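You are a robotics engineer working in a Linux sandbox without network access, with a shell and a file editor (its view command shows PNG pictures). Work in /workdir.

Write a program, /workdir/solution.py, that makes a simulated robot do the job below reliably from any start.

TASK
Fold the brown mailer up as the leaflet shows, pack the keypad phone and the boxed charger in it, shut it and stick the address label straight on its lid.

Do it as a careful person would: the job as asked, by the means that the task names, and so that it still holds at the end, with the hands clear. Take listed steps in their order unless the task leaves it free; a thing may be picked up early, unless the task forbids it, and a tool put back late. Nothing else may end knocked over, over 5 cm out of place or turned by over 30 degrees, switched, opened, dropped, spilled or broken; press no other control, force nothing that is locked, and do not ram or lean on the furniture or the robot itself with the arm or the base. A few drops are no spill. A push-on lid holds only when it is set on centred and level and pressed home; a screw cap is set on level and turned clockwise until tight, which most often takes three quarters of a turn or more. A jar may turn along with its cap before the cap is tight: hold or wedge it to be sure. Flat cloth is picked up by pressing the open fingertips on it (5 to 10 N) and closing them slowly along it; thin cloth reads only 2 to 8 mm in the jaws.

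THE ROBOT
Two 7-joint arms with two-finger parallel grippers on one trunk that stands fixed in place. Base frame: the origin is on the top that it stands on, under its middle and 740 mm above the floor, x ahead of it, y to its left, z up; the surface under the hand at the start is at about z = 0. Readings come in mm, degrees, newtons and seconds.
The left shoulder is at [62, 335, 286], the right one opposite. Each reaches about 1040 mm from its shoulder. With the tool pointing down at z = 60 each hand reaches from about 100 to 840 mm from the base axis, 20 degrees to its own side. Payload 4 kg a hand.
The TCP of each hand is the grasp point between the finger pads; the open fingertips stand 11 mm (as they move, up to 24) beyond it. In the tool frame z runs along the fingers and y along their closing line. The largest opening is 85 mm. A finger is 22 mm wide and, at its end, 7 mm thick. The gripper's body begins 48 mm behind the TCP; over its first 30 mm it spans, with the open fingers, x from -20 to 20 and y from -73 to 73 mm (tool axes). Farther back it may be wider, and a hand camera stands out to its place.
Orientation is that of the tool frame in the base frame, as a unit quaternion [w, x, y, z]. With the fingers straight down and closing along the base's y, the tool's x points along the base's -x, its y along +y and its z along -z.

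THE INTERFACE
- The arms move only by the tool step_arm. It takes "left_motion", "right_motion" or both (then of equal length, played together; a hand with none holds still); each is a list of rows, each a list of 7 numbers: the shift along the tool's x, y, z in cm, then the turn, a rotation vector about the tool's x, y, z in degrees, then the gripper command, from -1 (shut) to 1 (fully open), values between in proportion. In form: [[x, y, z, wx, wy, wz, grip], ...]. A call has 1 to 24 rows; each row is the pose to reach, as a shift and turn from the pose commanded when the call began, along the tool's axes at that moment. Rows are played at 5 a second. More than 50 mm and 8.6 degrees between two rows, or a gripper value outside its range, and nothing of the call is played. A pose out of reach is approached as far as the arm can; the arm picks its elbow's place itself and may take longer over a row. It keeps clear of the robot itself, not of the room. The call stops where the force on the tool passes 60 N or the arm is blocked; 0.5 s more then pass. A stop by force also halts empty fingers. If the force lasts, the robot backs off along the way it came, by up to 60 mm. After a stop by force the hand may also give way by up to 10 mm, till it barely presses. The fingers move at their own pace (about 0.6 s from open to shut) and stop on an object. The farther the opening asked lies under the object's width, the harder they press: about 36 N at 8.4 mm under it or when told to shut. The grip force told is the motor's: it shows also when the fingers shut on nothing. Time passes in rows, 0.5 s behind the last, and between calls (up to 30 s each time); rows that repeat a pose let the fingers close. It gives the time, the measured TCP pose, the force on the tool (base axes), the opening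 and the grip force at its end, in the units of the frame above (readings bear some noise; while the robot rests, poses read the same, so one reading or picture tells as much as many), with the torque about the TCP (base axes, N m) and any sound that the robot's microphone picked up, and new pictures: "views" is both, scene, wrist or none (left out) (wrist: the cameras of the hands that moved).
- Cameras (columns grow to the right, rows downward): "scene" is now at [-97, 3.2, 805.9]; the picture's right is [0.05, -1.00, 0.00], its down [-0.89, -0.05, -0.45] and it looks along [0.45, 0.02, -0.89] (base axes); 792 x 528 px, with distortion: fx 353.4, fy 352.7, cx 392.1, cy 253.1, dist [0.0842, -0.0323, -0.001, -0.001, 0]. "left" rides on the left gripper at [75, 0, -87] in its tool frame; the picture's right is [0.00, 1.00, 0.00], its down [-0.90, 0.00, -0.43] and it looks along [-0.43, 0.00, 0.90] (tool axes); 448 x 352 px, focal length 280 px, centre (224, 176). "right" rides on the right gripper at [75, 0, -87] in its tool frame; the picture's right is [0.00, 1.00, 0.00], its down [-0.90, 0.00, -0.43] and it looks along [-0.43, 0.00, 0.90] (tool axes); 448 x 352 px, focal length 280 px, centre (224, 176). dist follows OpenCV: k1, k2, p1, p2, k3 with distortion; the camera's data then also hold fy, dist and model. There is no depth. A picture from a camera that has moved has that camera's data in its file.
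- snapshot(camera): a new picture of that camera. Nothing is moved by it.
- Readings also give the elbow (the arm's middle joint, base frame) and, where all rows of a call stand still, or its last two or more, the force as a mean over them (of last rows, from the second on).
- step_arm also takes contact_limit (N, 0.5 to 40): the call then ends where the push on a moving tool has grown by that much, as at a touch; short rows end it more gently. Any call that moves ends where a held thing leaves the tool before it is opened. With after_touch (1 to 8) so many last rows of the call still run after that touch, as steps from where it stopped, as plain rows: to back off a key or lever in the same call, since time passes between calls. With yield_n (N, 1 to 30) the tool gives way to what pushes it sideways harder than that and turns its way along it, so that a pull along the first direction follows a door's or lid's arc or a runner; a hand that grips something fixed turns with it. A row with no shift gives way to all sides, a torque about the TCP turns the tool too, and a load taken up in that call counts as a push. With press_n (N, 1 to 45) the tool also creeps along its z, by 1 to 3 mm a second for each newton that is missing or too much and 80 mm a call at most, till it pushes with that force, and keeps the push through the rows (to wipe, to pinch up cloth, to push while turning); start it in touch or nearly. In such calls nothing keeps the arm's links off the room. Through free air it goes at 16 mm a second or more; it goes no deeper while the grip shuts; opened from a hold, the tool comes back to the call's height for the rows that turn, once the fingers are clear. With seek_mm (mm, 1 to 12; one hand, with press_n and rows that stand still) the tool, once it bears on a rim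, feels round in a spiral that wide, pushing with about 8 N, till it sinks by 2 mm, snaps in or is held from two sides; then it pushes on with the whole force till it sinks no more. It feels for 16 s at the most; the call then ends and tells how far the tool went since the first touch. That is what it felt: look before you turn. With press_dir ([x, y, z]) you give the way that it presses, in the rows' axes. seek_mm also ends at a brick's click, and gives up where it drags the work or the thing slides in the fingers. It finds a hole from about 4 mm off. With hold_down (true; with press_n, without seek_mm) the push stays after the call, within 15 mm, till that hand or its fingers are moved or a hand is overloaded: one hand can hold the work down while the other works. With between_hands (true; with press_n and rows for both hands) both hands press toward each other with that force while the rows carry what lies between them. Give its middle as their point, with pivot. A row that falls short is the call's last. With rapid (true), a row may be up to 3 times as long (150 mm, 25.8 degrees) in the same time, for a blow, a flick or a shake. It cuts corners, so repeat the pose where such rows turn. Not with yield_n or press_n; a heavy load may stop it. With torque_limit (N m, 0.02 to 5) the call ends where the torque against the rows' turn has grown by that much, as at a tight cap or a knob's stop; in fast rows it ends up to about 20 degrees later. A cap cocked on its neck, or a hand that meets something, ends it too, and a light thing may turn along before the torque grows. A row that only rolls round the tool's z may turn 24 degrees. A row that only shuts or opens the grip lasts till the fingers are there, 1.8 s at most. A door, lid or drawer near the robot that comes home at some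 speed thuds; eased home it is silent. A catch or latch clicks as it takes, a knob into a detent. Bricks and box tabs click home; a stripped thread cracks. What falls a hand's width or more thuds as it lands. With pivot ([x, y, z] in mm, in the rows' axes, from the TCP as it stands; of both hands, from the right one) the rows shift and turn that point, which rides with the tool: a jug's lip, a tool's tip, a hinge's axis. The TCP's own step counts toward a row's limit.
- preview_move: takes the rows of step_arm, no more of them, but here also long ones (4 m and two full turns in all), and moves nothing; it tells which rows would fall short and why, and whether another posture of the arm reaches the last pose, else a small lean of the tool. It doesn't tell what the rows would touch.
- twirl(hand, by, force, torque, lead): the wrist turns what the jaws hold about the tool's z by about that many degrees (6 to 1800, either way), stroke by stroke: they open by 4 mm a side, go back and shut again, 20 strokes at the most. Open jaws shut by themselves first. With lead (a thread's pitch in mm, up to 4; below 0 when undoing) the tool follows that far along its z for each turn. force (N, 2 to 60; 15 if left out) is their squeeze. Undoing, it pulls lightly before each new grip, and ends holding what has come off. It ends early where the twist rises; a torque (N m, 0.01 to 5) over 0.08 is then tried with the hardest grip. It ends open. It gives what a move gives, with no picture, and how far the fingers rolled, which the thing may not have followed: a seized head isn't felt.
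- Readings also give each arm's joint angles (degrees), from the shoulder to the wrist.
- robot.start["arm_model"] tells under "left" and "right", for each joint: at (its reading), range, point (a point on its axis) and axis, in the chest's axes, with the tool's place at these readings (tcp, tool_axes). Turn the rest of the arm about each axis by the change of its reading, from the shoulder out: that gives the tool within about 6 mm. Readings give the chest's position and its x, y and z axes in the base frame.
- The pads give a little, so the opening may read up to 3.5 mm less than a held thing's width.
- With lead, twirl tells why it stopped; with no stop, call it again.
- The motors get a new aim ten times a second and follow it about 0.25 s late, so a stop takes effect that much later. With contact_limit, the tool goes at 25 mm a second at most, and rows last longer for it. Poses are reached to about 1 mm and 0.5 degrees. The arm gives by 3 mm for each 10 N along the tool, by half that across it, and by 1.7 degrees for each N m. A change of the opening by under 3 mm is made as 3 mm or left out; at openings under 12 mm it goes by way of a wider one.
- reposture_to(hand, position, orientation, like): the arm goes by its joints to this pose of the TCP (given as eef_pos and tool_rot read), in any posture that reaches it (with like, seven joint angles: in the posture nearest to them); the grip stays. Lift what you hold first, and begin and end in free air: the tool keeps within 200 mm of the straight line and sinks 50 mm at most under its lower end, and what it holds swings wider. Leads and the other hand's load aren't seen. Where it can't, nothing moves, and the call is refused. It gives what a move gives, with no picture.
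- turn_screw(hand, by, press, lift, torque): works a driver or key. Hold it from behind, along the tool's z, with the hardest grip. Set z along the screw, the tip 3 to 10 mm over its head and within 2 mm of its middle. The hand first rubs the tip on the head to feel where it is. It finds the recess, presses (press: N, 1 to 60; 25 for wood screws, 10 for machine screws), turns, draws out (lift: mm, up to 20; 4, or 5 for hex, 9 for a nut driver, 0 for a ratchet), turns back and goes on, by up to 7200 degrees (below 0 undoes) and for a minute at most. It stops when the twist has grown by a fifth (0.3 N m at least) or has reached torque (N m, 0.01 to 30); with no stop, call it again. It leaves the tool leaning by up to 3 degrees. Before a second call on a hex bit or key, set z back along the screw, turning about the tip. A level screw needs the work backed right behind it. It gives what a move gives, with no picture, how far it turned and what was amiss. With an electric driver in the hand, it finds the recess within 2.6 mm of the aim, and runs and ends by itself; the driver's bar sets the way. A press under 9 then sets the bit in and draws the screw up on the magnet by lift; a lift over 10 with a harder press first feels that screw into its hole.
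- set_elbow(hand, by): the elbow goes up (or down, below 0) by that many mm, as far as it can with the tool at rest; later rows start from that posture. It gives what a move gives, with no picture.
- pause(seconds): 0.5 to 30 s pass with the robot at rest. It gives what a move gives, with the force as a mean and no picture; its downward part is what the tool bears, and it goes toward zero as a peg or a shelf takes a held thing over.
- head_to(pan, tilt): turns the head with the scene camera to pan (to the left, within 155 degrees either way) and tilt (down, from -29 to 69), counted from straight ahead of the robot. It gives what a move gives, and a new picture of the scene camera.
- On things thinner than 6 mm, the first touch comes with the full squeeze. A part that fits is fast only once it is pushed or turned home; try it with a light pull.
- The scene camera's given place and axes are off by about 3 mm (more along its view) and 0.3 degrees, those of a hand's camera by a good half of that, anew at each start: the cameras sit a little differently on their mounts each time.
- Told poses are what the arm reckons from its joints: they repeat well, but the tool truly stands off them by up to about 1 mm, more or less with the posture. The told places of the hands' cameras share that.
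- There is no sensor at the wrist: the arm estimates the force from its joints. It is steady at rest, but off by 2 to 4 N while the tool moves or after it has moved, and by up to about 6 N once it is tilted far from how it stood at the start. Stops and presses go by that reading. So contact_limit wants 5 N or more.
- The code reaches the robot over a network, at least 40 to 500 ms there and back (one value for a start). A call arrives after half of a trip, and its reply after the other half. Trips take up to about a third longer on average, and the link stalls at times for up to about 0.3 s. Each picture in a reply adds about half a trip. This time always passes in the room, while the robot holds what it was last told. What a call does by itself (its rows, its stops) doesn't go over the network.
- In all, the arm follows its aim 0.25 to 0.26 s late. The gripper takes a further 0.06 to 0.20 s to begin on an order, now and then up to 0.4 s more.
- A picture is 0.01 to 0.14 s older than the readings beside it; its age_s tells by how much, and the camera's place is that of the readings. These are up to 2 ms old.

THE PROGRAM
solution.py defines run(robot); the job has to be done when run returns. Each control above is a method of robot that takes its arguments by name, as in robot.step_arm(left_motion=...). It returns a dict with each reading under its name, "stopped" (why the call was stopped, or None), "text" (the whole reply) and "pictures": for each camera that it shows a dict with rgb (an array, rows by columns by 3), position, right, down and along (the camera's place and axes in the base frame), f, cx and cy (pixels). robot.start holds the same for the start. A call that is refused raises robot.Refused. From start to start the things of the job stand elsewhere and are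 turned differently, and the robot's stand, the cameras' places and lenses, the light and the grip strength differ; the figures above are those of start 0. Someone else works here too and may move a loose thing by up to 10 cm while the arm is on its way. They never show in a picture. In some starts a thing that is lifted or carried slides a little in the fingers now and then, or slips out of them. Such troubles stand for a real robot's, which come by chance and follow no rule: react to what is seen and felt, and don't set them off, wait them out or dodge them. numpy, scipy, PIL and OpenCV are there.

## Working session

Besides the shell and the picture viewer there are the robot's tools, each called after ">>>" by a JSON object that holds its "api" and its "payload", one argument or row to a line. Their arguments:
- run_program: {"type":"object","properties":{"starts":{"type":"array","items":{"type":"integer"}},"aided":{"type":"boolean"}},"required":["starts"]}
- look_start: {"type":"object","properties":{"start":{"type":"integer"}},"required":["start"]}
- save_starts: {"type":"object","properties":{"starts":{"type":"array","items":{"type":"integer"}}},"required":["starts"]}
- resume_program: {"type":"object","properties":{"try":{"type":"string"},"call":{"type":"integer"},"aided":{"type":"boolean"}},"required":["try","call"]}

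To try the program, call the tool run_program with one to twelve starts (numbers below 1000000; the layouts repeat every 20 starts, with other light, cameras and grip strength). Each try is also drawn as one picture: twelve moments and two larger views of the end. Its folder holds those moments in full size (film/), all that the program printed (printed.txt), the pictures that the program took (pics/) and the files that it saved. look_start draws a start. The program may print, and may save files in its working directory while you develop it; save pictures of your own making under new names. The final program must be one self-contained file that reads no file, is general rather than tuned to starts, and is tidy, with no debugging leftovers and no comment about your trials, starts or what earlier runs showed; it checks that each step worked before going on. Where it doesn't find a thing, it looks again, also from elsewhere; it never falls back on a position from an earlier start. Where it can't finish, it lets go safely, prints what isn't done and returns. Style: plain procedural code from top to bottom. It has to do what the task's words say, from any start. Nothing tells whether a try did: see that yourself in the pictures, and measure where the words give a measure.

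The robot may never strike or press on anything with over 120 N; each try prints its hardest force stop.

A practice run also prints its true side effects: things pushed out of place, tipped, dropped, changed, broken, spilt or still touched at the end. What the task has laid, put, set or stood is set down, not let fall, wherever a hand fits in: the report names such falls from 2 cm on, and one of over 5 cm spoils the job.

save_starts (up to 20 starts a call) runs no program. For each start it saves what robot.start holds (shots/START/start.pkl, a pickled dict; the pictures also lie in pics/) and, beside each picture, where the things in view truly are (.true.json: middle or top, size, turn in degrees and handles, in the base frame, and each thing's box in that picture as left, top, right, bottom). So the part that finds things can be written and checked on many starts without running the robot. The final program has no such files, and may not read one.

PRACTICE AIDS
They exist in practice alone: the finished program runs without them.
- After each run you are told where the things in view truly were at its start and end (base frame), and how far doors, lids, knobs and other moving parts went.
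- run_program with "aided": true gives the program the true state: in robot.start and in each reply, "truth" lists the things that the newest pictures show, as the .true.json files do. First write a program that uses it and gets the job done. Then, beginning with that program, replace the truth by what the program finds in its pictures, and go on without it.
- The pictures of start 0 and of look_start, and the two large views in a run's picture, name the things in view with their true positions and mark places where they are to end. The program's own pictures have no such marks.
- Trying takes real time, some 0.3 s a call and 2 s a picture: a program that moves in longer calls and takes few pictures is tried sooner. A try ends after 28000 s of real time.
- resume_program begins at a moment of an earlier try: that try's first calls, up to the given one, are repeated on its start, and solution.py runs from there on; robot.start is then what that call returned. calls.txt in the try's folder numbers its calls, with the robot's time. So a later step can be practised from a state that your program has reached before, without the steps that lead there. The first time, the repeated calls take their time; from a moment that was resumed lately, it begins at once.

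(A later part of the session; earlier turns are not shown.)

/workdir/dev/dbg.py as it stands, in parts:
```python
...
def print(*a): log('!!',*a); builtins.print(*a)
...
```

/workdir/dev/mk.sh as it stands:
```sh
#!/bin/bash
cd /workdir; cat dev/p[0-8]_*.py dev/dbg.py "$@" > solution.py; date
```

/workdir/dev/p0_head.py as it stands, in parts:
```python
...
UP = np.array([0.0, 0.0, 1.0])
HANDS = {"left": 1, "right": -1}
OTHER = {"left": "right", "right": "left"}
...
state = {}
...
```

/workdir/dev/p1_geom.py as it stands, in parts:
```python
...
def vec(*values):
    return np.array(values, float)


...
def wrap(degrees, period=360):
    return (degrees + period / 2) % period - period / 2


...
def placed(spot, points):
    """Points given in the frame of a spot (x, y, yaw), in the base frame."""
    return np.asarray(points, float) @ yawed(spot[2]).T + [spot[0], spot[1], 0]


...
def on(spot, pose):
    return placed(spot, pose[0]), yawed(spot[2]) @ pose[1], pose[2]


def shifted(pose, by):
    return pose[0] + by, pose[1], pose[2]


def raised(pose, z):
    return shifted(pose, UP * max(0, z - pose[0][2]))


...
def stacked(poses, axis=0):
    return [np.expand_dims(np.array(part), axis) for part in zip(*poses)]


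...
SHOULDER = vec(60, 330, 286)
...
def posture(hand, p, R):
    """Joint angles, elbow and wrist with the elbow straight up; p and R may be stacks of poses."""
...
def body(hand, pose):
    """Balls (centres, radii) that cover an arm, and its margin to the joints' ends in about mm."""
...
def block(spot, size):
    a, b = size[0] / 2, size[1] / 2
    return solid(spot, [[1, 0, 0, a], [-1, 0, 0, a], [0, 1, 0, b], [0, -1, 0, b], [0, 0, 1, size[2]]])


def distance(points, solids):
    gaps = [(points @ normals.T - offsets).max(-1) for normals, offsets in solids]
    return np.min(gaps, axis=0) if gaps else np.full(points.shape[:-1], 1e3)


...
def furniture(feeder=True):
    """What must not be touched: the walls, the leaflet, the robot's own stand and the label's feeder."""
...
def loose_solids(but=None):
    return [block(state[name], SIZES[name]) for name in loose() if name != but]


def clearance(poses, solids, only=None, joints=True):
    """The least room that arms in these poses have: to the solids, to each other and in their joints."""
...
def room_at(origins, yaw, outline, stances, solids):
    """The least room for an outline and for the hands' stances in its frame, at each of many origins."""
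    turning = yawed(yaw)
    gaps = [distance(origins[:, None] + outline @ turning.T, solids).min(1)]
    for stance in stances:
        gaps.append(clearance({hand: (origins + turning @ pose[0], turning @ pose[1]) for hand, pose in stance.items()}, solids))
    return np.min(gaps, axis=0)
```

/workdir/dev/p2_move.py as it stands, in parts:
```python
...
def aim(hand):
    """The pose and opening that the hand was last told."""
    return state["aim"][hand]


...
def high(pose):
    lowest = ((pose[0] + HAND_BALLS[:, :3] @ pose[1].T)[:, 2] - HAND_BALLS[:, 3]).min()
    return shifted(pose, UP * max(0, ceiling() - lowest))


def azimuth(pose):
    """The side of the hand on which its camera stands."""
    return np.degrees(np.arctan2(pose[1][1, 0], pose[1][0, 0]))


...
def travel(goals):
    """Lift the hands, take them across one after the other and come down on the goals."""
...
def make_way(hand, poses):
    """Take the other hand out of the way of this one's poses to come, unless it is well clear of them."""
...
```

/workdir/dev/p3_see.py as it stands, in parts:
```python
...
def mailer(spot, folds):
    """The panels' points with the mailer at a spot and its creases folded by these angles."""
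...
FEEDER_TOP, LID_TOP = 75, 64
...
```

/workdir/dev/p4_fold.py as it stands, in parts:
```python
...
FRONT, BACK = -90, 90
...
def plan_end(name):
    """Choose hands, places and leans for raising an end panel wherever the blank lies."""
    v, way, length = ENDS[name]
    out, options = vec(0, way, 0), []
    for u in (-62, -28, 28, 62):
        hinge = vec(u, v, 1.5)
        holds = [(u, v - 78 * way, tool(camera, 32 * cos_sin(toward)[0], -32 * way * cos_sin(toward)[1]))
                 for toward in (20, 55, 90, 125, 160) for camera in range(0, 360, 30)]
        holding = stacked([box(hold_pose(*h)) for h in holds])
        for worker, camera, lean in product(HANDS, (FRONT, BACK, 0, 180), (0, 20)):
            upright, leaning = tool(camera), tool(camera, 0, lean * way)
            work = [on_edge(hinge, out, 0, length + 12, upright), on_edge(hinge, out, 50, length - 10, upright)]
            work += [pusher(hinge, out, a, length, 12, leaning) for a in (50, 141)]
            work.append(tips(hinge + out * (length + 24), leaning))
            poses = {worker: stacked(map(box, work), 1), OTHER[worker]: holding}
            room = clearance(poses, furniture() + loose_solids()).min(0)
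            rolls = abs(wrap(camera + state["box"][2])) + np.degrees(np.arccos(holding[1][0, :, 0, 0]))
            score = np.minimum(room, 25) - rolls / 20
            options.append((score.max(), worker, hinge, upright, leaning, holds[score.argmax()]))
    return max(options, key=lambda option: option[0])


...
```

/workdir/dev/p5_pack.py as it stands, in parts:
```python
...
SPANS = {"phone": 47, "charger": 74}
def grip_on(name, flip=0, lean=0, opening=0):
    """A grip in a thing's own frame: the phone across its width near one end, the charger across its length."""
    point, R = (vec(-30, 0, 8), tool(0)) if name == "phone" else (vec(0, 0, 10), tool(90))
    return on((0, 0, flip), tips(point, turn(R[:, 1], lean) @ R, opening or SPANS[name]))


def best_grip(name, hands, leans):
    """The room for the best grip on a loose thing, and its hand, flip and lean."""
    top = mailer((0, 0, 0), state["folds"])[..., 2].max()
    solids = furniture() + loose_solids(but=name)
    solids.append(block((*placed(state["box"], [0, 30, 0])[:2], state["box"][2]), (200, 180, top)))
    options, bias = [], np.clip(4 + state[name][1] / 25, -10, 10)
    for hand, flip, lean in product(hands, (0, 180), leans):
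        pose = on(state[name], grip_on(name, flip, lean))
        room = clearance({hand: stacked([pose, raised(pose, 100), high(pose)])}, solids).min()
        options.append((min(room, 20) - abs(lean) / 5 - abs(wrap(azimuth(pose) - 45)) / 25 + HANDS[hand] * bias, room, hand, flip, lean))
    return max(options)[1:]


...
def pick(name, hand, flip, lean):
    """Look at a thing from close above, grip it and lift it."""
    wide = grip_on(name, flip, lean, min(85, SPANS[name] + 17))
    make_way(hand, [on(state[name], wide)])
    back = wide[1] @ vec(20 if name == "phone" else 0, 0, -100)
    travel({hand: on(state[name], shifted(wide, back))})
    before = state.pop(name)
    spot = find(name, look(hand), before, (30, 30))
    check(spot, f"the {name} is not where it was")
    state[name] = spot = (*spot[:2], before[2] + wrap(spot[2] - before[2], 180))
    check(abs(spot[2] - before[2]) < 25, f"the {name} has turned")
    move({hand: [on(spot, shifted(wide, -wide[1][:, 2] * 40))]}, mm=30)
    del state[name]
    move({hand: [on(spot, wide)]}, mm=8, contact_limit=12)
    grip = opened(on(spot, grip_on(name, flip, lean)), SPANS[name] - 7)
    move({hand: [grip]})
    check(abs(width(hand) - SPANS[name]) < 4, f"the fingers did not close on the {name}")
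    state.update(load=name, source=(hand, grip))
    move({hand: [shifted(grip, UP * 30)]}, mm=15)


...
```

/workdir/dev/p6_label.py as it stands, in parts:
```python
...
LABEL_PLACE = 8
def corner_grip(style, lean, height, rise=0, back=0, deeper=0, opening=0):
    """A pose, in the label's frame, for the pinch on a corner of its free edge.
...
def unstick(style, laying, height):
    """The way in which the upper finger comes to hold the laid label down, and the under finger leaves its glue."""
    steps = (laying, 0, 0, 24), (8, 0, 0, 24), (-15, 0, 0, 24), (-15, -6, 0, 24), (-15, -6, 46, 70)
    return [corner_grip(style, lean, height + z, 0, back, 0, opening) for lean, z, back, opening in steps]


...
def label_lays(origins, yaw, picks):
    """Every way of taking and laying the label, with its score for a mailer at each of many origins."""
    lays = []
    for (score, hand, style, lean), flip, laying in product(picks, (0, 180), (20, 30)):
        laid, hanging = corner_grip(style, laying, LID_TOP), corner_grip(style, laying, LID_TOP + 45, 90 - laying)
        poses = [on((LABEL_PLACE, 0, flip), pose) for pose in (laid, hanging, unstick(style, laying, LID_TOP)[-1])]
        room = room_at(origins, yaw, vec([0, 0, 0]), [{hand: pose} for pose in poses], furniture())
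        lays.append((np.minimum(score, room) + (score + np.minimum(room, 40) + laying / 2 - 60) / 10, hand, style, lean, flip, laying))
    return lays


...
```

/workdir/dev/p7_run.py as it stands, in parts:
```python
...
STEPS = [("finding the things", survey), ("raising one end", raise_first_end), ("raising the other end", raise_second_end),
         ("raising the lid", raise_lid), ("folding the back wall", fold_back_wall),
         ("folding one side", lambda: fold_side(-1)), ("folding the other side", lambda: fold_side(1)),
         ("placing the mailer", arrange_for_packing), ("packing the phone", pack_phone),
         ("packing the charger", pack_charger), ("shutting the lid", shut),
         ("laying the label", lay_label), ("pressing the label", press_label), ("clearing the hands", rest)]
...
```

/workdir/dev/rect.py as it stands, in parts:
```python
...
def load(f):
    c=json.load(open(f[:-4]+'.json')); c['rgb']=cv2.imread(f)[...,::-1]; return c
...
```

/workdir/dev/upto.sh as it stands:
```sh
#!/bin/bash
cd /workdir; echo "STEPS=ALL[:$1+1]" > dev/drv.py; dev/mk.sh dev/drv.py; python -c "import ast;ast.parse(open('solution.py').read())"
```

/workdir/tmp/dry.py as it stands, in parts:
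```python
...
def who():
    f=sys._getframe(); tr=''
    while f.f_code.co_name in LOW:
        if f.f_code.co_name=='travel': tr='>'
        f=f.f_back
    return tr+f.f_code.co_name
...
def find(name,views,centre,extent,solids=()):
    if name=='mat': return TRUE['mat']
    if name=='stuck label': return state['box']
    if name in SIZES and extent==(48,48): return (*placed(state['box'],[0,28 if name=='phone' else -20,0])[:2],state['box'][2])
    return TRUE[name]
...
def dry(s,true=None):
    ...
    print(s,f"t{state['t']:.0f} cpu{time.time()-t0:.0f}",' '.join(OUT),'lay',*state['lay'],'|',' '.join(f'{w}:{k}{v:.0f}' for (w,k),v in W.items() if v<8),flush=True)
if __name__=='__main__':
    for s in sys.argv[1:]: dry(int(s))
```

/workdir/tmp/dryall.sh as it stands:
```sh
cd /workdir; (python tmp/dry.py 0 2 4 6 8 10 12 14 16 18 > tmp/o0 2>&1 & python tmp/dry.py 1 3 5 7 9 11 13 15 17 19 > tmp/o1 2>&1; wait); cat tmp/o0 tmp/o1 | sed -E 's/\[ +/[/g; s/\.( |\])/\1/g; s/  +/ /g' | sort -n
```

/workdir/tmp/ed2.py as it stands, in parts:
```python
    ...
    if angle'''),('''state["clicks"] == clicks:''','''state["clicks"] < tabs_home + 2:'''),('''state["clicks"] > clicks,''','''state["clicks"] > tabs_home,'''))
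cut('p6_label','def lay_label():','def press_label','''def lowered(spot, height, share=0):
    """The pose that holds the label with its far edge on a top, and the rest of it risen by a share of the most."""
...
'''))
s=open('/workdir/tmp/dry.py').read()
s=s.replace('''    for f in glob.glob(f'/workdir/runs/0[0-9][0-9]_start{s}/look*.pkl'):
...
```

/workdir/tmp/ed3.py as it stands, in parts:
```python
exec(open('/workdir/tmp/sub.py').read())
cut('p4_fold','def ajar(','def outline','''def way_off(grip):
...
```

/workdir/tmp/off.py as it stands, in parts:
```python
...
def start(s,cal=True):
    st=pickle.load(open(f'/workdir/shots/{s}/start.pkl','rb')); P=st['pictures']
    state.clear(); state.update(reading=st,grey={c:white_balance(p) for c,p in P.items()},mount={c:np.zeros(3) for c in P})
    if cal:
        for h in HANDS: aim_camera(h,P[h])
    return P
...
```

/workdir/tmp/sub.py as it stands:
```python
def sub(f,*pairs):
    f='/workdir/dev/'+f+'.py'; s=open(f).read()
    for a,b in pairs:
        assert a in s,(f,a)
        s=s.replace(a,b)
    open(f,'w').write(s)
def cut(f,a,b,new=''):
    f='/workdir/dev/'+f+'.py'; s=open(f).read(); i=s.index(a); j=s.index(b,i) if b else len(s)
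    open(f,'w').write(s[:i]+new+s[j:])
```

```bash
cd /workdir; python - <<'E'
s=open('tmp/dry.py').read()
s=s.replace("    if name=='mat': return TRUE['mat']\n","    name=name.replace('packed ','')\n")
open('tmp/dry.py','w').write(s)
E
(bash tmp/dryall.sh > tmp/dry.out 2>&1 &) ; sleep 570; cat tmp/o0 tmp/o1 | sed -E 's/\[ +/[/g; s/\.( |\])/\1/g; s/  +/ /g' | sort -n
```

```text
0 t839 cpu77 S[350 195 0] park phone left [450 600 240] park charger left [590 480 330] S[410 90 90] S[290 315 100] S[380 15 80] S[395 75 90] lay right [1, 180, 15] 55 180 30 | >pick:lL6 slide:lP-4 release:lP-4 let_down:rj-10 press_label:rh6
1 t782 cpu70 S[425 -60 0] park charger left [310 600 90] S[455 105 100] S[365 210 110] S[350 15 80] lay right [-1, 180, 30] 35 180 20 | >rest:lj-41 raise_side:rF7 fold_ear:lP7
2 t845 cpu80 S[380 15 10] NOWAY:check park phone right [390 420 90] S[440 105 100] S[305 315 100] park phone left [430 540 90] park charger left [430 400 0] S[290 -60 70] S[395 0 90] lay right [1, 0, 15] 35 0 20 | >rest:lj-29 >pick:rj-36 pick:rj-27 slide:lP7 release:lP7 >fold_wing:rj3 fold_side:rj6 release:rj6
3 t830 cpu59 S[335 -120 -10] S[395 75 90] park phone left [370 460 270] park charger left [290 500 270] S[440 -240 100] S[380 -75 90] park charger left [370 500 180] lay right [1, 0, 30] 35 0 20 | >rest:rj-20 raise_end:lh6 slide:lP-1 release:lP-4 slide:rP-4 fold_ear:rF-8 raise_side:lP6 >fold_wing:lj-10 fold_wing:lj-1
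4 t815 cpu69 S[395 0 10] S[485 0 110] S[365 195 100] park phone left [370 540 0] park charger left [430 440 0] S[290 -60 70] S[425 -15 90] lay right [1, 0, 30] 25 180 20 | >rest:lj-11 fold_side:rj6 release:rj6
5 t769 cpu59 S[395 60 0] S[470 135 100] S[470 -30 90] S[455 -150 90] park phone left [210 640 150] lay right [1, 0, 60] 35 180 30 | >fold_side:lj3
6 t855 cpu74 S[425 -285 0] S[440 30 90] park phone left [390 340 150] park charger left [450 380 150] S[425 -195 100] S[320 -300 80] S[395 0 90] lay right [1, 0, 15] 35 0 20 | >rest:rj-13 slide:rP2 release:rP-1 raise_lid:lh2 >put:lL6 put:lL5 >pick:lL7 set_down:lL3 slide:lL7 >fold_back_wall:lL7 slide:lP-1 >fold_wing:lj7 pick:lL3 >pack_charger:lL7
7 t771 cpu57 S[365 -30 -10] S[440 120 100] park phone left [410 500 90] S[335 270 100] S[440 90 80] lay left [-1, 180, 30] 35 180 20 | 
8 t795 cpu60 S[410 -60 0] park phone left [390 520 150] S[470 30 110] S[500 -225 100] S[485 -225 100] S[425 -15 90] lay right [1, 0, 30] 35 180 20 | >rest:lj-1 >pick:lp-2 pick:lp4 >fold_wing:lj3
9 t879 cpu64 S[350 -135 -10] S[425 90 90] park phone left [410 440 150] park charger left [350 380 330] S[335 255 100] park phone left [450 460 180] park charger left [250 -240 330] S[305 -90 70] S[395 0 90] lay right [-1, 180, 30] 35 180 20 | >rest:rj-13 peel:rj6 >pick:lL-18 set_down:lj1 pick:lL-9 >fold_side:rj-4
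10 t792 cpu60 NOWAY:check S[410 -60 0] S[485 -15 110] S[500 -120 90] S[425 -255 90] S[410 0 90] park phone left [410 500 0] lay right [1, 0, 60] 35 180 20 | >rest:lj-40 >raise_end:rj-41 slide:rj-43 >slide:rj-43 >fold_side:lj6 >fold_wing:lj1
11 t840 cpu74 S[335 0 -10] park charger left [410 440 120] S[425 120 100] S[380 120 100] S[305 -90 70] S[395 0 90] park phone left [330 420 270] lay right [1, 0, 15] 35 0 20 | >rest:lj-11 >rest:rj-2 pick:lj3
12 t838 cpu74 S[395 -90 10] park phone left [370 440 330] S[470 -15 110] S[380 90 100] park charger left [230 -240 270] S[305 -90 70] S[395 0 90] lay right [-1, 180, 45] 35 0 30 | >rest:lj-3 peel:rj-1 >slide:lP4 slide:lP-2 release:lP-2
13 t823 cpu73 S[410 -195 0] S[455 -15 110] park phone left [410 440 180] S[380 45 100] S[305 -90 70] S[395 0 90] park charger left [430 440 270] lay right [-1, 180, 60] 35 0 30 | >rest:lj-3 >slide:lP7 slide:lP2 release:lP2 pick:lP1
14 t813 cpu62 S[365 -15 0] S[455 -15 110] S[380 120 100] park charger left [430 440 90] S[305 -90 70] S[395 0 90] park phone left [350 420 270] lay right [1, 0, 15] 25 0 20 | >rest:rj-26 slide:lP-1 release:lP-1 pick:lP-4 >slide:lP7 >pick:lp1 pick:lp-8
15 t813 cpu63 S[410 0 10] S[470 45 110] park charger left [350 540 210] S[500 -120 90] S[425 -255 90] S[425 45 90] lay right [1, 180, 60] 25 180 30 | >rest:lj-24 >fold_side:lj6 >fold_wing:lj1 peel_label:rj-5 let_down:rj-32
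```

```bash
cd /workdir; sleep 100; cat tmp/o0 tmp/o1 | sed -E 's/\[ +/[/g; s/\.( |\])/\1/g; s/  +/ /g' | sort -n | tail -4; python - <<'E'
import pickle
st=pickle.load(open('/workdir/shots/0/start.pkl','rb'))
for j in st['arm_model']['right']['joints'] if 'joints' in st['arm_model']['right'] else st['arm_model']['right']: print(j)
E
cat > tmp/dry2.py <<'E'
import sys
src=open('/workdir/tmp/dry.py').read().replace("if __name__=='__main__':","if 0:")
exec(src)
_acc=account
def account(poses):
    _acc(poses)
    for h in poses:
        ps=stacked(poses[h]); c,r,m=body(h,ps)
        if m.min()<-8:
            i=m.argmin(); q=posture(h,*poses[h][i][:2]); print(' J',who(),h,round(m.min()),'q',q[0].round(),'reach',np.linalg.norm(q[2]-SHOULDER*[1,HANDS[h],1]).round(),'p',poses[h][i][0].round(),'az',round(azimuth(poses[h][i])),'box',vec(*state['box']).round())
_routes=routes
def routes(goals):
    p=_routes(goals)
    if min(p)[0]<-10: print(' R',sys._getframe(2).f_code.co_name,sys._getframe(3).f_code.co_name,[(round(a),h,len(w)) for a,h,w in p],{h:(aim(h)[0].round(),round(azimuth(aim(h)))) for h in HANDS},{h:(g[0].round(),round(azimuth(g)),clearance({h:g},furniture()).round(),clearance({h:high(g)},furniture()).round()) for h,g in goals.items()})
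    return p
N=int(sys.argv[1]); STEPS=STEPS[:N+1]
for s in sys.argv[2:]:
    try: dry(int(s))
    except KeyError: print(s,OUT)
E
(python tmp/dry2.py 4 2 10 > tmp/o0 2>&1 & python tmp/dry2.py 13 15 0 > tmp/o1 2>&1; wait); cat tmp/o0 tmp/o1 | sed -E 's/\[ +/[/g; s/\.( |\])/\1/g; s/  +/ /g; s/array//g; s/np.float64//g' | cut -c1-300
```

```text
15 t813 cpu63 S[410 0 10] S[470 45 110] park charger left [350 540 210] S[500 -120 90] S[425 -255 90] S[425 45 90] lay right [1, 180, 60] 25 180 30 | >rest:lj-24 >fold_side:lj6 >fold_wing:lj1 peel_label:rj-5 let_down:rj-32
16 t829 cpu67 S[410 -60 0] S[470 30 110] park phone left [370 540 180] S[425 0 100] S[365 -240 80] S[410 0 90] park charger left [370 500 270] lay left [-1, 180, 60] 25 180 20 | >rest:lj-1 pick:lj-22 >slide:lj-10
17 t857 cpu64 S[395 -255 0] park phone left [390 360 0] park charger left [450 380 30] S[440 30 90] S[380 15 100] S[335 -240 80] S[395 0 90] park charger left [410 340 30] lay right [1, 0, 0] 35 0 20 | pick:lj5 raise_lid:lh2 slide:rP2 release:rP-1 slide:lP-1 >fold_side:lj-4 raise_side:rF4 >slide:lj4
19 t798 cpu63 S[410 0 0] S[470 90 100] S[470 -15 90] S[440 -210 90] S[410 0 90] park phone left [310 600 0] lay left [-1, 180, 60] 25 180 20 | 
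at
range
point
axis
slides
tcp
tool_axes
 J >rest left -29 q [5 13 0 93 0 73 175] reach 510.0 p [457 294 294] az -180 box [334 13 -115]
 R pick park [(-38, 'right', 1)] {'left': (([375., 430., 255]), 0), 'right': (([551., -119., 127]), -25)} {'right': (([167., 251., 93]), 54, (-33.0), (-36.0))}
 J >pick right -36 q [74 80 0 6 -14 126 -25] reach 734.0 p [159 226 122] az 54 box [334 13 -115]
 J >pick right -33 q [74 83 0 6 -13 124 -24] reach 757.0 p [167 251 93] az 54 box [334 13 -115]
 J pick right -27 q [74 84 0 6 -14 123 -24] reach 740.0 p [157 237 80] az 54 box [334 13 -115]
2 ['S[380 15 10]', 'NOWAY:check', 'park phone right [390 420 90]', 'S[440 105 100]']
 J >rest left -40 q [2 13 0 101 0 66 178] reach 473.0 p [440 320 259] az 180 box [242 54 -56]
 R approach raise_end [(-43, 'right', 1), (25, 'left', 1)] {'left': (([370., 225., 255]), 0), 'right': (([370., -225., 255]), 0)} {'right': (([316., 179., 41]), -56, (12.0), (-41.0)), 'left': (([460., 276., 67]), 34, (27.0), (48.0))}
 R approach raise_end [(-43, 'right', 1), (25, 'left', 1)] {'left': (([370., 225., 255]), 0), 'right': (([370., -225., 255]), 0)} {'right': (([316., 179., 41]), -56, (12.0), (-41.0)), 'left': (([460., 276., 67]), 34, (27.0), (48.0))}
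 J >raise_end right -41 q [74 34 0 107 58 24 179] reach 445.0 p [316 179 125] az -56 box [242 54 -56]
 J slide right -43 q [74 35 0 107 58 24 179] reach 447.0 p [318 180 125] az -56 box [242 54 -56]
 J >slide right -43 q [74 35 0 107 58 24 179] reach 447.0 p [318 180 125] az -56 box [242 54 -56]
10 ['NOWAY:check', 'S[410 -60 0]', 'S[485 -15 110]']

 J >rest left -24 q [-7 20 0 92 0 68 -173] reach 518.0 p [495 385 253] az -180 box [488 41 98]
 J let_down right -32 q [11 49 0 127 -103 59 -176] reach 344.0 p [417 1 95] az 104 box [425 45 90]
15 t813 cpu67 S[410 0 10] S[470 45 110] park charger left [350 540 210] S[500 -120 90] S[425 -255 90] S[425 45 90] lay right [1, 180, 60] 25 180 30 | >rest:lj-24 >fold_side:lj6 >fold_wing:lj1 peel_label:rj-5 let_down:rj-32
 J let_down right -10 q [52 29 0 120 37 9 4] reach 377.0 p [380 39 99] az 95 box [395 75 90]
0 t839 cpu75 S[350 195 0] park phone left [450 600 240] park charger left [590 480 330] S[410 90 90] S[290 315 100] S[380 15 80] S[395 75 90] lay right [1, 180, 15] 55 180 30 | >pick:lL6 slide:lP-4 release:lP-4 let_down:rj-10 press_label:rh6
```

```bash
cd /workdir; python - <<'E'
import pickle
st=pickle.load(open('/workdir/shots/0/start.pkl','rb'))
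print(st['arm_model']['right']['range'])
E
cat > tmp/g2.py <<'E'
import sys
src=open('/workdir/tmp/dry.py').read().replace("if __name__=='__main__':","if 0:")
exec(src)
_bg=best_grip
def best_grip(name,hands,leans):
    top = mailer((0, 0, 0), state["folds"])[..., 2].max()
    solids = furniture() + loose_solids(but=name)
    solids.append(block((*placed(state["box"], [0, 30, 0])[:2], state["box"][2]), (200, 180, top)))
    print(name,vec(*state[name]),'box',vec(*state['box']),top)
    for hand, flip, lean in product(hands, (0, 180), leans):
        pose = on(state[name], grip_on(name, flip, lean)); P=stacked([pose, raised(pose, 100), high(pose)]); c,r,m=body(hand,P)
        print(hand,flip,lean,'j',m.round(),[round((distance(c,[s])-r).min()) for s in solids],posture(hand,*pose[:2])[0].round())
    raise KeyError
try: dry(2)
except KeyError: pass
E
python tmp/g2.py; grep -h -E "^(!!|==|F)" runs/05*_start142/log.txt runs/04*_start122/log.txt 2>/dev/null | cut -c1-200 | head -30
```

```text
[[-175.0, 175.0], [-126.0, 126.0], [-175.0, 175.0], [2.0, 145.0], [-175.0, 175.0], [-117.0, 117.0], [-175.0, 175.0]]
phone [ 135.  207. -126.] box [ 334.   13. -115.] 58.4853988400036
left 0 0 j [[-122.  -74.  -52.]] [442, 221, 311, 83, 0, 369, 433, 64, 129] [  47.   33.    0.  164.  180.   17. -101.]
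left 0 -20 j [[-60. -33. -18.]] [540, 288, 326, -28, 24, 313, 417, 89, 135] [ 82.  35.   0. 154.  69.  15. -27.]
left 0 20 j [[-99. -65. -47.]] [339, 242, 293, 133, 2, 460, 478, 40, 124] [   3.   38.    0.  161. -114.   18. -120.]
left 0 -35 j [[ 5. 15. 23.]] [552, 326, 333, -80, 41, 262, 383, 106, 139] [ 94.  44.   0. 143.  38.  29.  -7.]
left 0 35 j [[-41. -30. -20.]] [309, 162, 271, 163, 14, 490, 512, 30, 120] [ -15.   46.    0.  151.  -62.   24. -154.]
left 180 0 j [[-94. -54. -34.]] [521, 238, 342, 17, 25, 355, 437, 73, 141] [ 69.  31.   0. 160. 180.  10.  57.]
left 180 -20 j [[-131.  -88.  -67.]] [339, 245, 305, 111, 7, 419, 416, 44, 135] [  24.   43.    0.  166. -139.   31.   66.]
left 180 20 j [[-44.   9.  18.]] [572, 302, 359, -29, 46, 306, 419, 110, 147] [  92.   34.    0.  145.   33.   20. -180.]
left 180 -35 j [[-91. -75. -63.]] [272, 227, 227, 128, 8, 455, 469, 29, 131] [  -2.   51.    0.  159. -103.   28.   59.]
left 180 35 j [[-38. -15.  -9.]] [587, 335, 366, -75, 76, 256, 384, 140, 150] [ 100.   43.    0.  134.   24.   38. -178.]
right 0 0 j [[35. 35. 35.]] [522, 360, 311, -15, 0, 138, 260, 64, 129] [ 81.  52.   0.  79.   0.  49. 153.]
right 0 -20 j [[22. 48. 59.]] [540, 388, 326, -46, 24, 153, 275, 89, 135] [ 87.  45.   0. 102.  34.  19. 116.]
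right 0 20 j [[16. 19. 20.]] [461, 268, 293, 13, 2, 100, 222, 40, 124] [ 76.  67.   0.  48.  -7.  84. 160.]
right 0 -35 j [[33. 27. 29.]] [552, 405, 333, -75, 41, 150, 272, 106, 139] [ 93.  46.   0. 114. 113.  23.  32.]
right 0 35 j [[-20. -31. -37.]] [416, 206, 271, 28, 14, 60, 166, 30, 120] [ 74.  88.   0.   6. -13. 119. 157.]
right 180 0 j [[ 89. 117. 129.]] [546, 375, 342, -32, 25, 149, 271, 73, 141] [ 84.  47.   0.  91.   0.  42. -30.]
right 180 -20 j [[106.  98.  90.]] [496, 317, 312, 0, 7, 120, 242, 44, 135] [ 78.  59.   0.  66.  -8.  73. -21.]
right 180 20 j [[12. 38. 49.]] [572, 410, 359, -67, 46, 160, 282, 110, 147] [ 91.  42.   0. 112.  49.  16. -84.]
right 180 -35 j [[36. 27. 18.]] [451, 255, 291, 17, 8, 84, 206, 29, 131] [ 76.  73.   0.  42. -12.  98. -20.]
right 180 35 j [[13. 35. 36.]] [587, 440, 366, -88, 76, 154, 276, 140, 150] [  99.   45.    0.  123.  119.   27. -161.]
== STEP 0 finding the things after call 0
F12 seek label [ 438. -311. 296.] 0.42 0:0/71:0/31:0 err[-0.2 1.3 -0.5]
F15 seek phone [136. 208. 55.] 0.48 0:0/0:0/28:0 err[0.6 0.6 0.7]
F18 seek charger [273. 340. 21.] 1.00 32:0/0:0/17:0 err[-0.3 -1.3 0.6]
== STEP 1 raising one end after call 18
== STEP 2 raising the other end after call 37
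== slide [365. 0. 0.]
== STEP 3 raising the lid after call 71
== STEP 4 folding the back wall after call 92
== slide [425. 45. 90.]
== STEP 5 folding one side after call 121
== slide [305. 330. 100.]
F125 pick charger [272. 340. 20.] 0.50 70:0 err[-0.7 -1.4 0.3]
!! Trying again: the side wall's tabs did not click home
!! Stopped: the mailer is not where it was. Not done: folding one side, folding the other side, placing the mailer, packing the phone, packing the charger, shutting the lid, laying the label, pressing
== STEP 0 finding the things after call 0
F3 find_mat mat [430. 30. -0.] 0.77 54:30/79:14/93:35
F9 find_mat mat [433. 32. 0.] 0.48 57:19/45:33/93:30
F12 seek label [ 438. -310. 297.] 0.45 0:0/71:0/25:0 err[0.5 2.2 1. ]
F15 seek phone [130. 213. 48.] 0.49 0:0/0:0/25:1 err[-4.8 6.3 -5.6]
F18 seek charger [271. 343. 21.] 1.00 32:0/0:0/16:0 err[-1.5 2.2 1.4]
== STEP 1 raising one end after call 18
!! Not done: the label is on the lid, but not straight within its edges.
```

```bash
cd /workdir; python - <<'E'
exec(open('/workdir/tmp/sub.py').read())
sub('p5_pack',
 ('''def best_grip(name, hands, leans):''','''def hover(name, flip, lean):
    """The pose, behind a grip, from which the open hand's camera shows the thing."""
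    wide = grip_on(name, flip, lean, min(85, SPANS[name] + 17))
    return shifted(wide, wide[1] @ vec(20 if name == "phone" else 0, 0, -100))


def best_grip(name, hands, leans):'''),
 ('''        pose = on(state[name], grip_on(name, flip, lean))
        room = clearance({hand: stacked([pose, raised(pose, 100), high(pose)])}, solids).min()
''','''        pose, above = on(state[name], grip_on(name, flip, lean)), on(state[name], hover(name, flip, lean))
        room = clearance({hand: stacked([pose, high(pose), above, high(above)])}, solids).min()
'''),
 ('''    wide = grip_on(name, flip, lean, min(85, SPANS[name] + 17))
    make_way(hand, [on(state[name], wide)])
    back = wide[1] @ vec(20 if name == "phone" else 0, 0, -100)
    travel({hand: on(state[name], shifted(wide, back))})
''','''    above = hover(name, flip, lean)
    wide = grip_on(name, flip, lean, above[2])
    make_way(hand, [on(state[name], wide)])
    travel({hand: on(state[name], above)})
'''))
sub('p4_fold',
 ('''        for worker, camera, lean in product(HANDS, (FRONT, BACK, 0, 180), (0, 20)):
''','''        coming = {hand: clearance({hand: (holding[0][0] + UP * 85, holding[1][0])}, furniture()) for hand in HANDS}
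        for worker, camera, lean in product(HANDS, (FRONT, BACK, 0, 180), (0, 20)):
'''),
 ('''            room = clearance(poses, furniture() + loose_solids()).min(0)
''','''            room = np.minimum(clearance(poses, furniture() + loose_solids()).min(0), coming[OTHER[worker]])
'''))
sub('p6_label',
 ('''        laid, hanging = corner_grip(style, laying, LID_TOP), corner_grip(style, laying, LID_TOP + 45, 90 - laying)
        poses = [on((LABEL_PLACE, 0, flip), pose) for pose in (laid, hanging, unstick(style, laying, LID_TOP)[-1])]
        room = room_at(origins, yaw, vec([0, 0, 0]), [{hand: pose} for pose in poses], furniture())
''','''        poses = [corner_grip(style, laying, LID_TOP + 45, 90 - laying), *unstick(style, laying, LID_TOP)[::2]]
        room = room_at(origins, yaw, vec([0, 0, 0]), [{hand: on((LABEL_PLACE, 0, flip), pose)} for pose in poses], furniture())
'''),
 ('''    steps = (laying, 0, 0, 24), (8, 0, 0, 24), (-15, 0, 0, 24), (-15, -6, 0, 24), (-15, -6, 46, 70)
''','''    steps = (laying, 0, 0, 24), (15, 0, 0, 24), (4, 0, 0, 24), (-15, 0, 0, 24), (-15, -6, 0, 24), (-15, -6, 46, 70)
'''))
E
(python tmp/dry2.py 13 2 10 16 > tmp/o0 2>&1 & python tmp/dry2.py 13 15 0 9 > tmp/o1 2>&1; wait); cat tmp/o0 tmp/o1 | sed -E 's/\[ +/[/g; s/\.( |\])/\1/g; s/  +/ /g; s/array//g; s/np.float64//g' | cut -c1-400
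```

```text
 J >rest left -29 q [5 13 0 93 0 73 175] reach 510.0 p [457 294 294] az -180 box [334 13 -115]
2 t845 cpu82 S[380 15 10] park phone right [390 360 90] S[455 60 110] S[305 315 100] park phone left [430 540 90] park charger left [430 400 0] S[290 -60 70] S[395 0 90] lay right [1, 0, 15] 35 0 20 | >rest:lj-29 pick:rp4 >put:rp-1 >fold_wing:rj3 fold_side:rj6 release:rj6
 J >rest left -40 q [2 13 0 101 0 66 178] reach 473.0 p [440 320 259] az 180 box [242 54 -56]
10 t794 cpu65 S[410 -60 0] S[485 -15 110] S[500 -120 90] S[425 -255 90] S[410 0 90] park phone left [410 500 0] lay right [1, 0, 60] 35 180 20 | >rest:lj-40 peel:lh7 >fold_side:lj6 >fold_wing:lj1
 R approach slide [(-12, 'left', 1)] {'left': (([343., -189., 243]), 80), 'right': (([330., -385., 255]), 0)} {'left': (([424., -250., 120]), 80, (24.0), (-10.0))}
 J >slide left -10 q [58 66 0 6 -0 108 -138] reach 734.0 p [424 -250 240] az 80 box [365 -240 80]
 J pick left -22 q [-58 36 0 148 -39 17 8] reach 229.0 p [180 416 20] az 89 box [395 0 90]
 J pick left -21 q [-58 35 0 147 -36 18 5] reach 230.0 p [180 417 24] az 89 box [395 0 90]
 J pick left -18 q [-58 32 0 147 -29 21 -2] reach 233.0 p [180 417 39] az 89 box [395 0 90]
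16 t829 cpu68 S[410 -60 0] S[470 30 110] park phone left [370 540 180] S[425 0 100] S[365 -240 80] S[395 0 90] park charger left [370 500 270] lay left [-1, 180, 60] 25 180 20 | >rest:lj-1 pick:lj-22 >slide:lj-10
 J >rest left -24 q [-7 20 0 92 0 68 -173] reach 518.0 p [495 385 253] az -180 box [488 41 98]
15 t809 cpu70 S[410 0 10] S[470 45 110] park charger left [350 540 210] S[500 -120 90] S[425 -255 90] S[410 30 90] lay right [1, 0, 60] 25 180 20 | >rest:lj-24 >fold_side:lj6 >fold_wing:lj1 peel_label:rj-5
 J let_down right -15 q [54 26 0 129 77 7 -37] reach 333.0 p [349 9 100] az 95 box [365 45 90]
0 t837 cpu79 S[350 195 0] park phone left [450 600 240] park charger left [590 480 330] S[410 90 90] S[290 315 100] S[380 15 80] S[365 45 90] lay right [1, 180, 15] 55 180 30 | slide:lP-4 release:lP-4 let_down:rj-15 press_label:rh6
 J >rest right -13 q [11 19 0 92 -0 69 169] reach 515.0 p [483 -250 260] az 180 box [289 -53 6]
9 t879 cpu67 S[350 -135 -10] S[425 90 90] park phone left [410 440 150] park charger left [350 380 330] S[335 255 100] park phone left [450 460 180] park charger left [270 -240 330] S[305 -90 70] S[395 0 90] lay right [-1, 180, 30] 35 180 20 | >rest:rj-13 peel:rj6 pick:lj-1 set_down:lj1 >fold_side:rj-4
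```

```bash
cd /workdir; cat > tmp/g2.py <<'E'
import sys
src=open('/workdir/tmp/dry.py').read().replace("if __name__=='__main__':","if 0:")
exec(src)
_bg=best_grip
def best_grip(name,hands,leans):
    r=_bg(name,hands,leans)
    if r[0]>0 or len(leans)==1: return r
    top = mailer((0, 0, 0), state["folds"])[..., 2].max()
    solids = furniture() + loose_solids(but=name)
    solids.append(block((*placed(state["box"], [0, 30, 0])[:2], state["box"][2]), (200, 180, top)))
    print(name,vec(*state[name]),'box',vec(*state['box']),top,r)
    for hand, flip, lean in product(hands, (0, 180), leans):
        pose, above = on(state[name], grip_on(name, flip, lean)), on(state[name], hover(name, flip, lean)); P=stacked([pose, high(pose), above, high(above)]); c,r,m=body(hand,P)
        print(hand,flip,lean,'j',m.round(),[round((distance(c,[s])-r).min()) for s in solids],posture(hand,*pose[:2])[0].round())
    raise KeyError
try: dry(int(sys.argv[1]))
except KeyError: pass
E
python tmp/g2.py 16
```

```text
charger [180. 412.  -1.] box [395.   0.  90.] 193.34688586908305 (np.float64(-20.589395283914996), 'left', 0, -20)
left 0 0 j [[-112.   58.  -49.   58.]] [422, 96, 291, 131, 9, 458, 315, 209] [-34.  34.   0. 163. 180.  16. 125.]
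left 0 -20 j [[-21.  95.  38. 117.]] [485, 22, 289, 181, 31, 508, 324, 209] [-58.  35.   0. 147. -36.  18.   5.]
left 0 20 j [[-155.   27.  -80.   33.]] [302, 161, 257, 168, 3, 459, 323, 139] [ 14.  50.   0. 170. 148.  40. 102.]
left 0 -35 j [[ 51.  99. 115.  91.]] [494, -74, 285, 255, 41, 582, 350, 207] [-65.  44.   0. 135. -23.  36.  -1.]
left 0 35 j [[-107.   11.  -45.   36.]] [358, 175, 287, 66, 2, 306, 236, 69] [ 42.  55.   0. 162. 114.  28. 107.]
left 180 0 j [[-112.   58.  -49.   58.]] [422, 96, 291, 131, 9, 458, 315, 209] [-34.  34.   0. 163. 180.  16. -55.]
left 180 -20 j [[-155.   27.  -80.   33.]] [302, 162, 257, 168, 3, 459, 323, 131] [ 14.  50.   0. 170. 148.  40. -78.]
left 180 20 j [[-30.  35.   5.  25.]] [485, 22, 289, 181, 31, 508, 324, 209] [ -58.   35.    0.  147.  -36.   18. -175.]
left 180 -35 j [[-107.   11.  -45.   40.]] [358, 175, 287, 66, 2, 306, 236, 67] [ 42.  55.   0. 162. 114.  28. -73.]
left 180 35 j [[-43.   8. -17.   1.]] [494, -74, 285, 255, 41, 582, 350, 207] [-65.  44.   0. 135. -23.  36. 179.]
right 0 0 j [[-29. -73. -41. -73.]] [503, 119, 291, -3, 9, 65, 174, 71] [81. 84.  0.  6.  0. 90.  8.]
right 0 -20 j [[-138. -172. -178. -203.]] [502, 23, 289, -9, 31, 64, 165, 75] [ 82.  85.   0.   6.   3. 108.   8.]
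right 0 20 j [[81. 37. 94. 67.]] [503, 161, 290, -7, 3, 111, 233, 103] [79. 63.  0. 59. -5. 39. 13.]
right 0 -35 j [[-213. -235. -270. -288.]] [501, -74, 285, -12, 28, 66, 147, 78] [ 82.  88.   0.   6.   4. 121.   8.]
right 0 35 j [[-7. 69. -2. 52.]] [504, 196, 287, -8, 2, 123, 236, 69] [ 78.  58.   0.  80. -39.  10.  48.]
right 180 0 j [[-29. -73. -41. -73.]] [503, 167, 291, -3, 9, 65, 174, 71] [  81.   84.    0.    6.    0.   90. -172.]
right 180 -20 j [[ -6. -14.  -6. -11.]] [503, 212, 290, -7, 3, 111, 233, 103] [  79.   63.    0.   59.   -5.   39. -167.]
right 180 20 j [[-138. -172. -178. -203.]] [502, 23, 289, -9, 31, 64, 165, 75] [  82.   85.    0.    6.    3.  108. -172.]
right 180 -35 j [[-7.  9. -2. 22.]] [504, 213, 287, -8, 2, 123, 236, 67] [  78.   58.    0.   80.  -39.   10. -132.]
right 180 35 j [[-213. -235. -270. -288.]] [501, -74, 285, -12, 28, 66, 147, 78] [  82.   88.    0.    6.    4.  121. -172.]
```

```bash
cd /workdir; python - <<'E'
exec(open('/workdir/tmp/sub.py').read())
sub('p5_pack',
 ('''        options.append((min(room, 20) - abs(lean) / 5 - abs(wrap(azimuth(pose) - 45)) / 25 + HANDS[hand] * bias, room, hand, flip, lean))
''','''        score = min(3 * room, room, 20) - abs(lean) / 5 - abs(wrap(azimuth(pose) - 45)) / 25 + HANDS[hand] * bias
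        options.append((score, room, hand, flip, lean))
'''))
E
python tmp/dry2.py 13 16 | sed -E 's/\[ +/[/g; s/\.( |\])/\1/g; s/  +/ /g; s/array//g; s/np.float64//g' | cut -c1-400; dev/upto.sh 13
```

```text
 R approach slide [(-12, 'left', 1)] {'left': (([343., -189., 243]), 80), 'right': (([330., -385., 255]), 0)} {'left': (([424., -250., 120]), 80, (24.0), (-10.0))}
 J >slide left -10 q [58 66 0 6 -0 108 -138] reach 734.0 p [424 -250 240] az 80 box [365 -240 80]
16 t841 cpu69 S[410 -60 0] S[470 30 110] park phone left [370 540 180] S[425 0 100] S[365 -240 80] S[395 0 90] park charger right [370 380 330] lay left [-1, 180, 60] 25 180 20 | >rest:lj-1 pick:lj3 >slide:lj-10 >pick:rp-7 pick:rp-1 >put:rh-5
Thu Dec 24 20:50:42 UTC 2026
```

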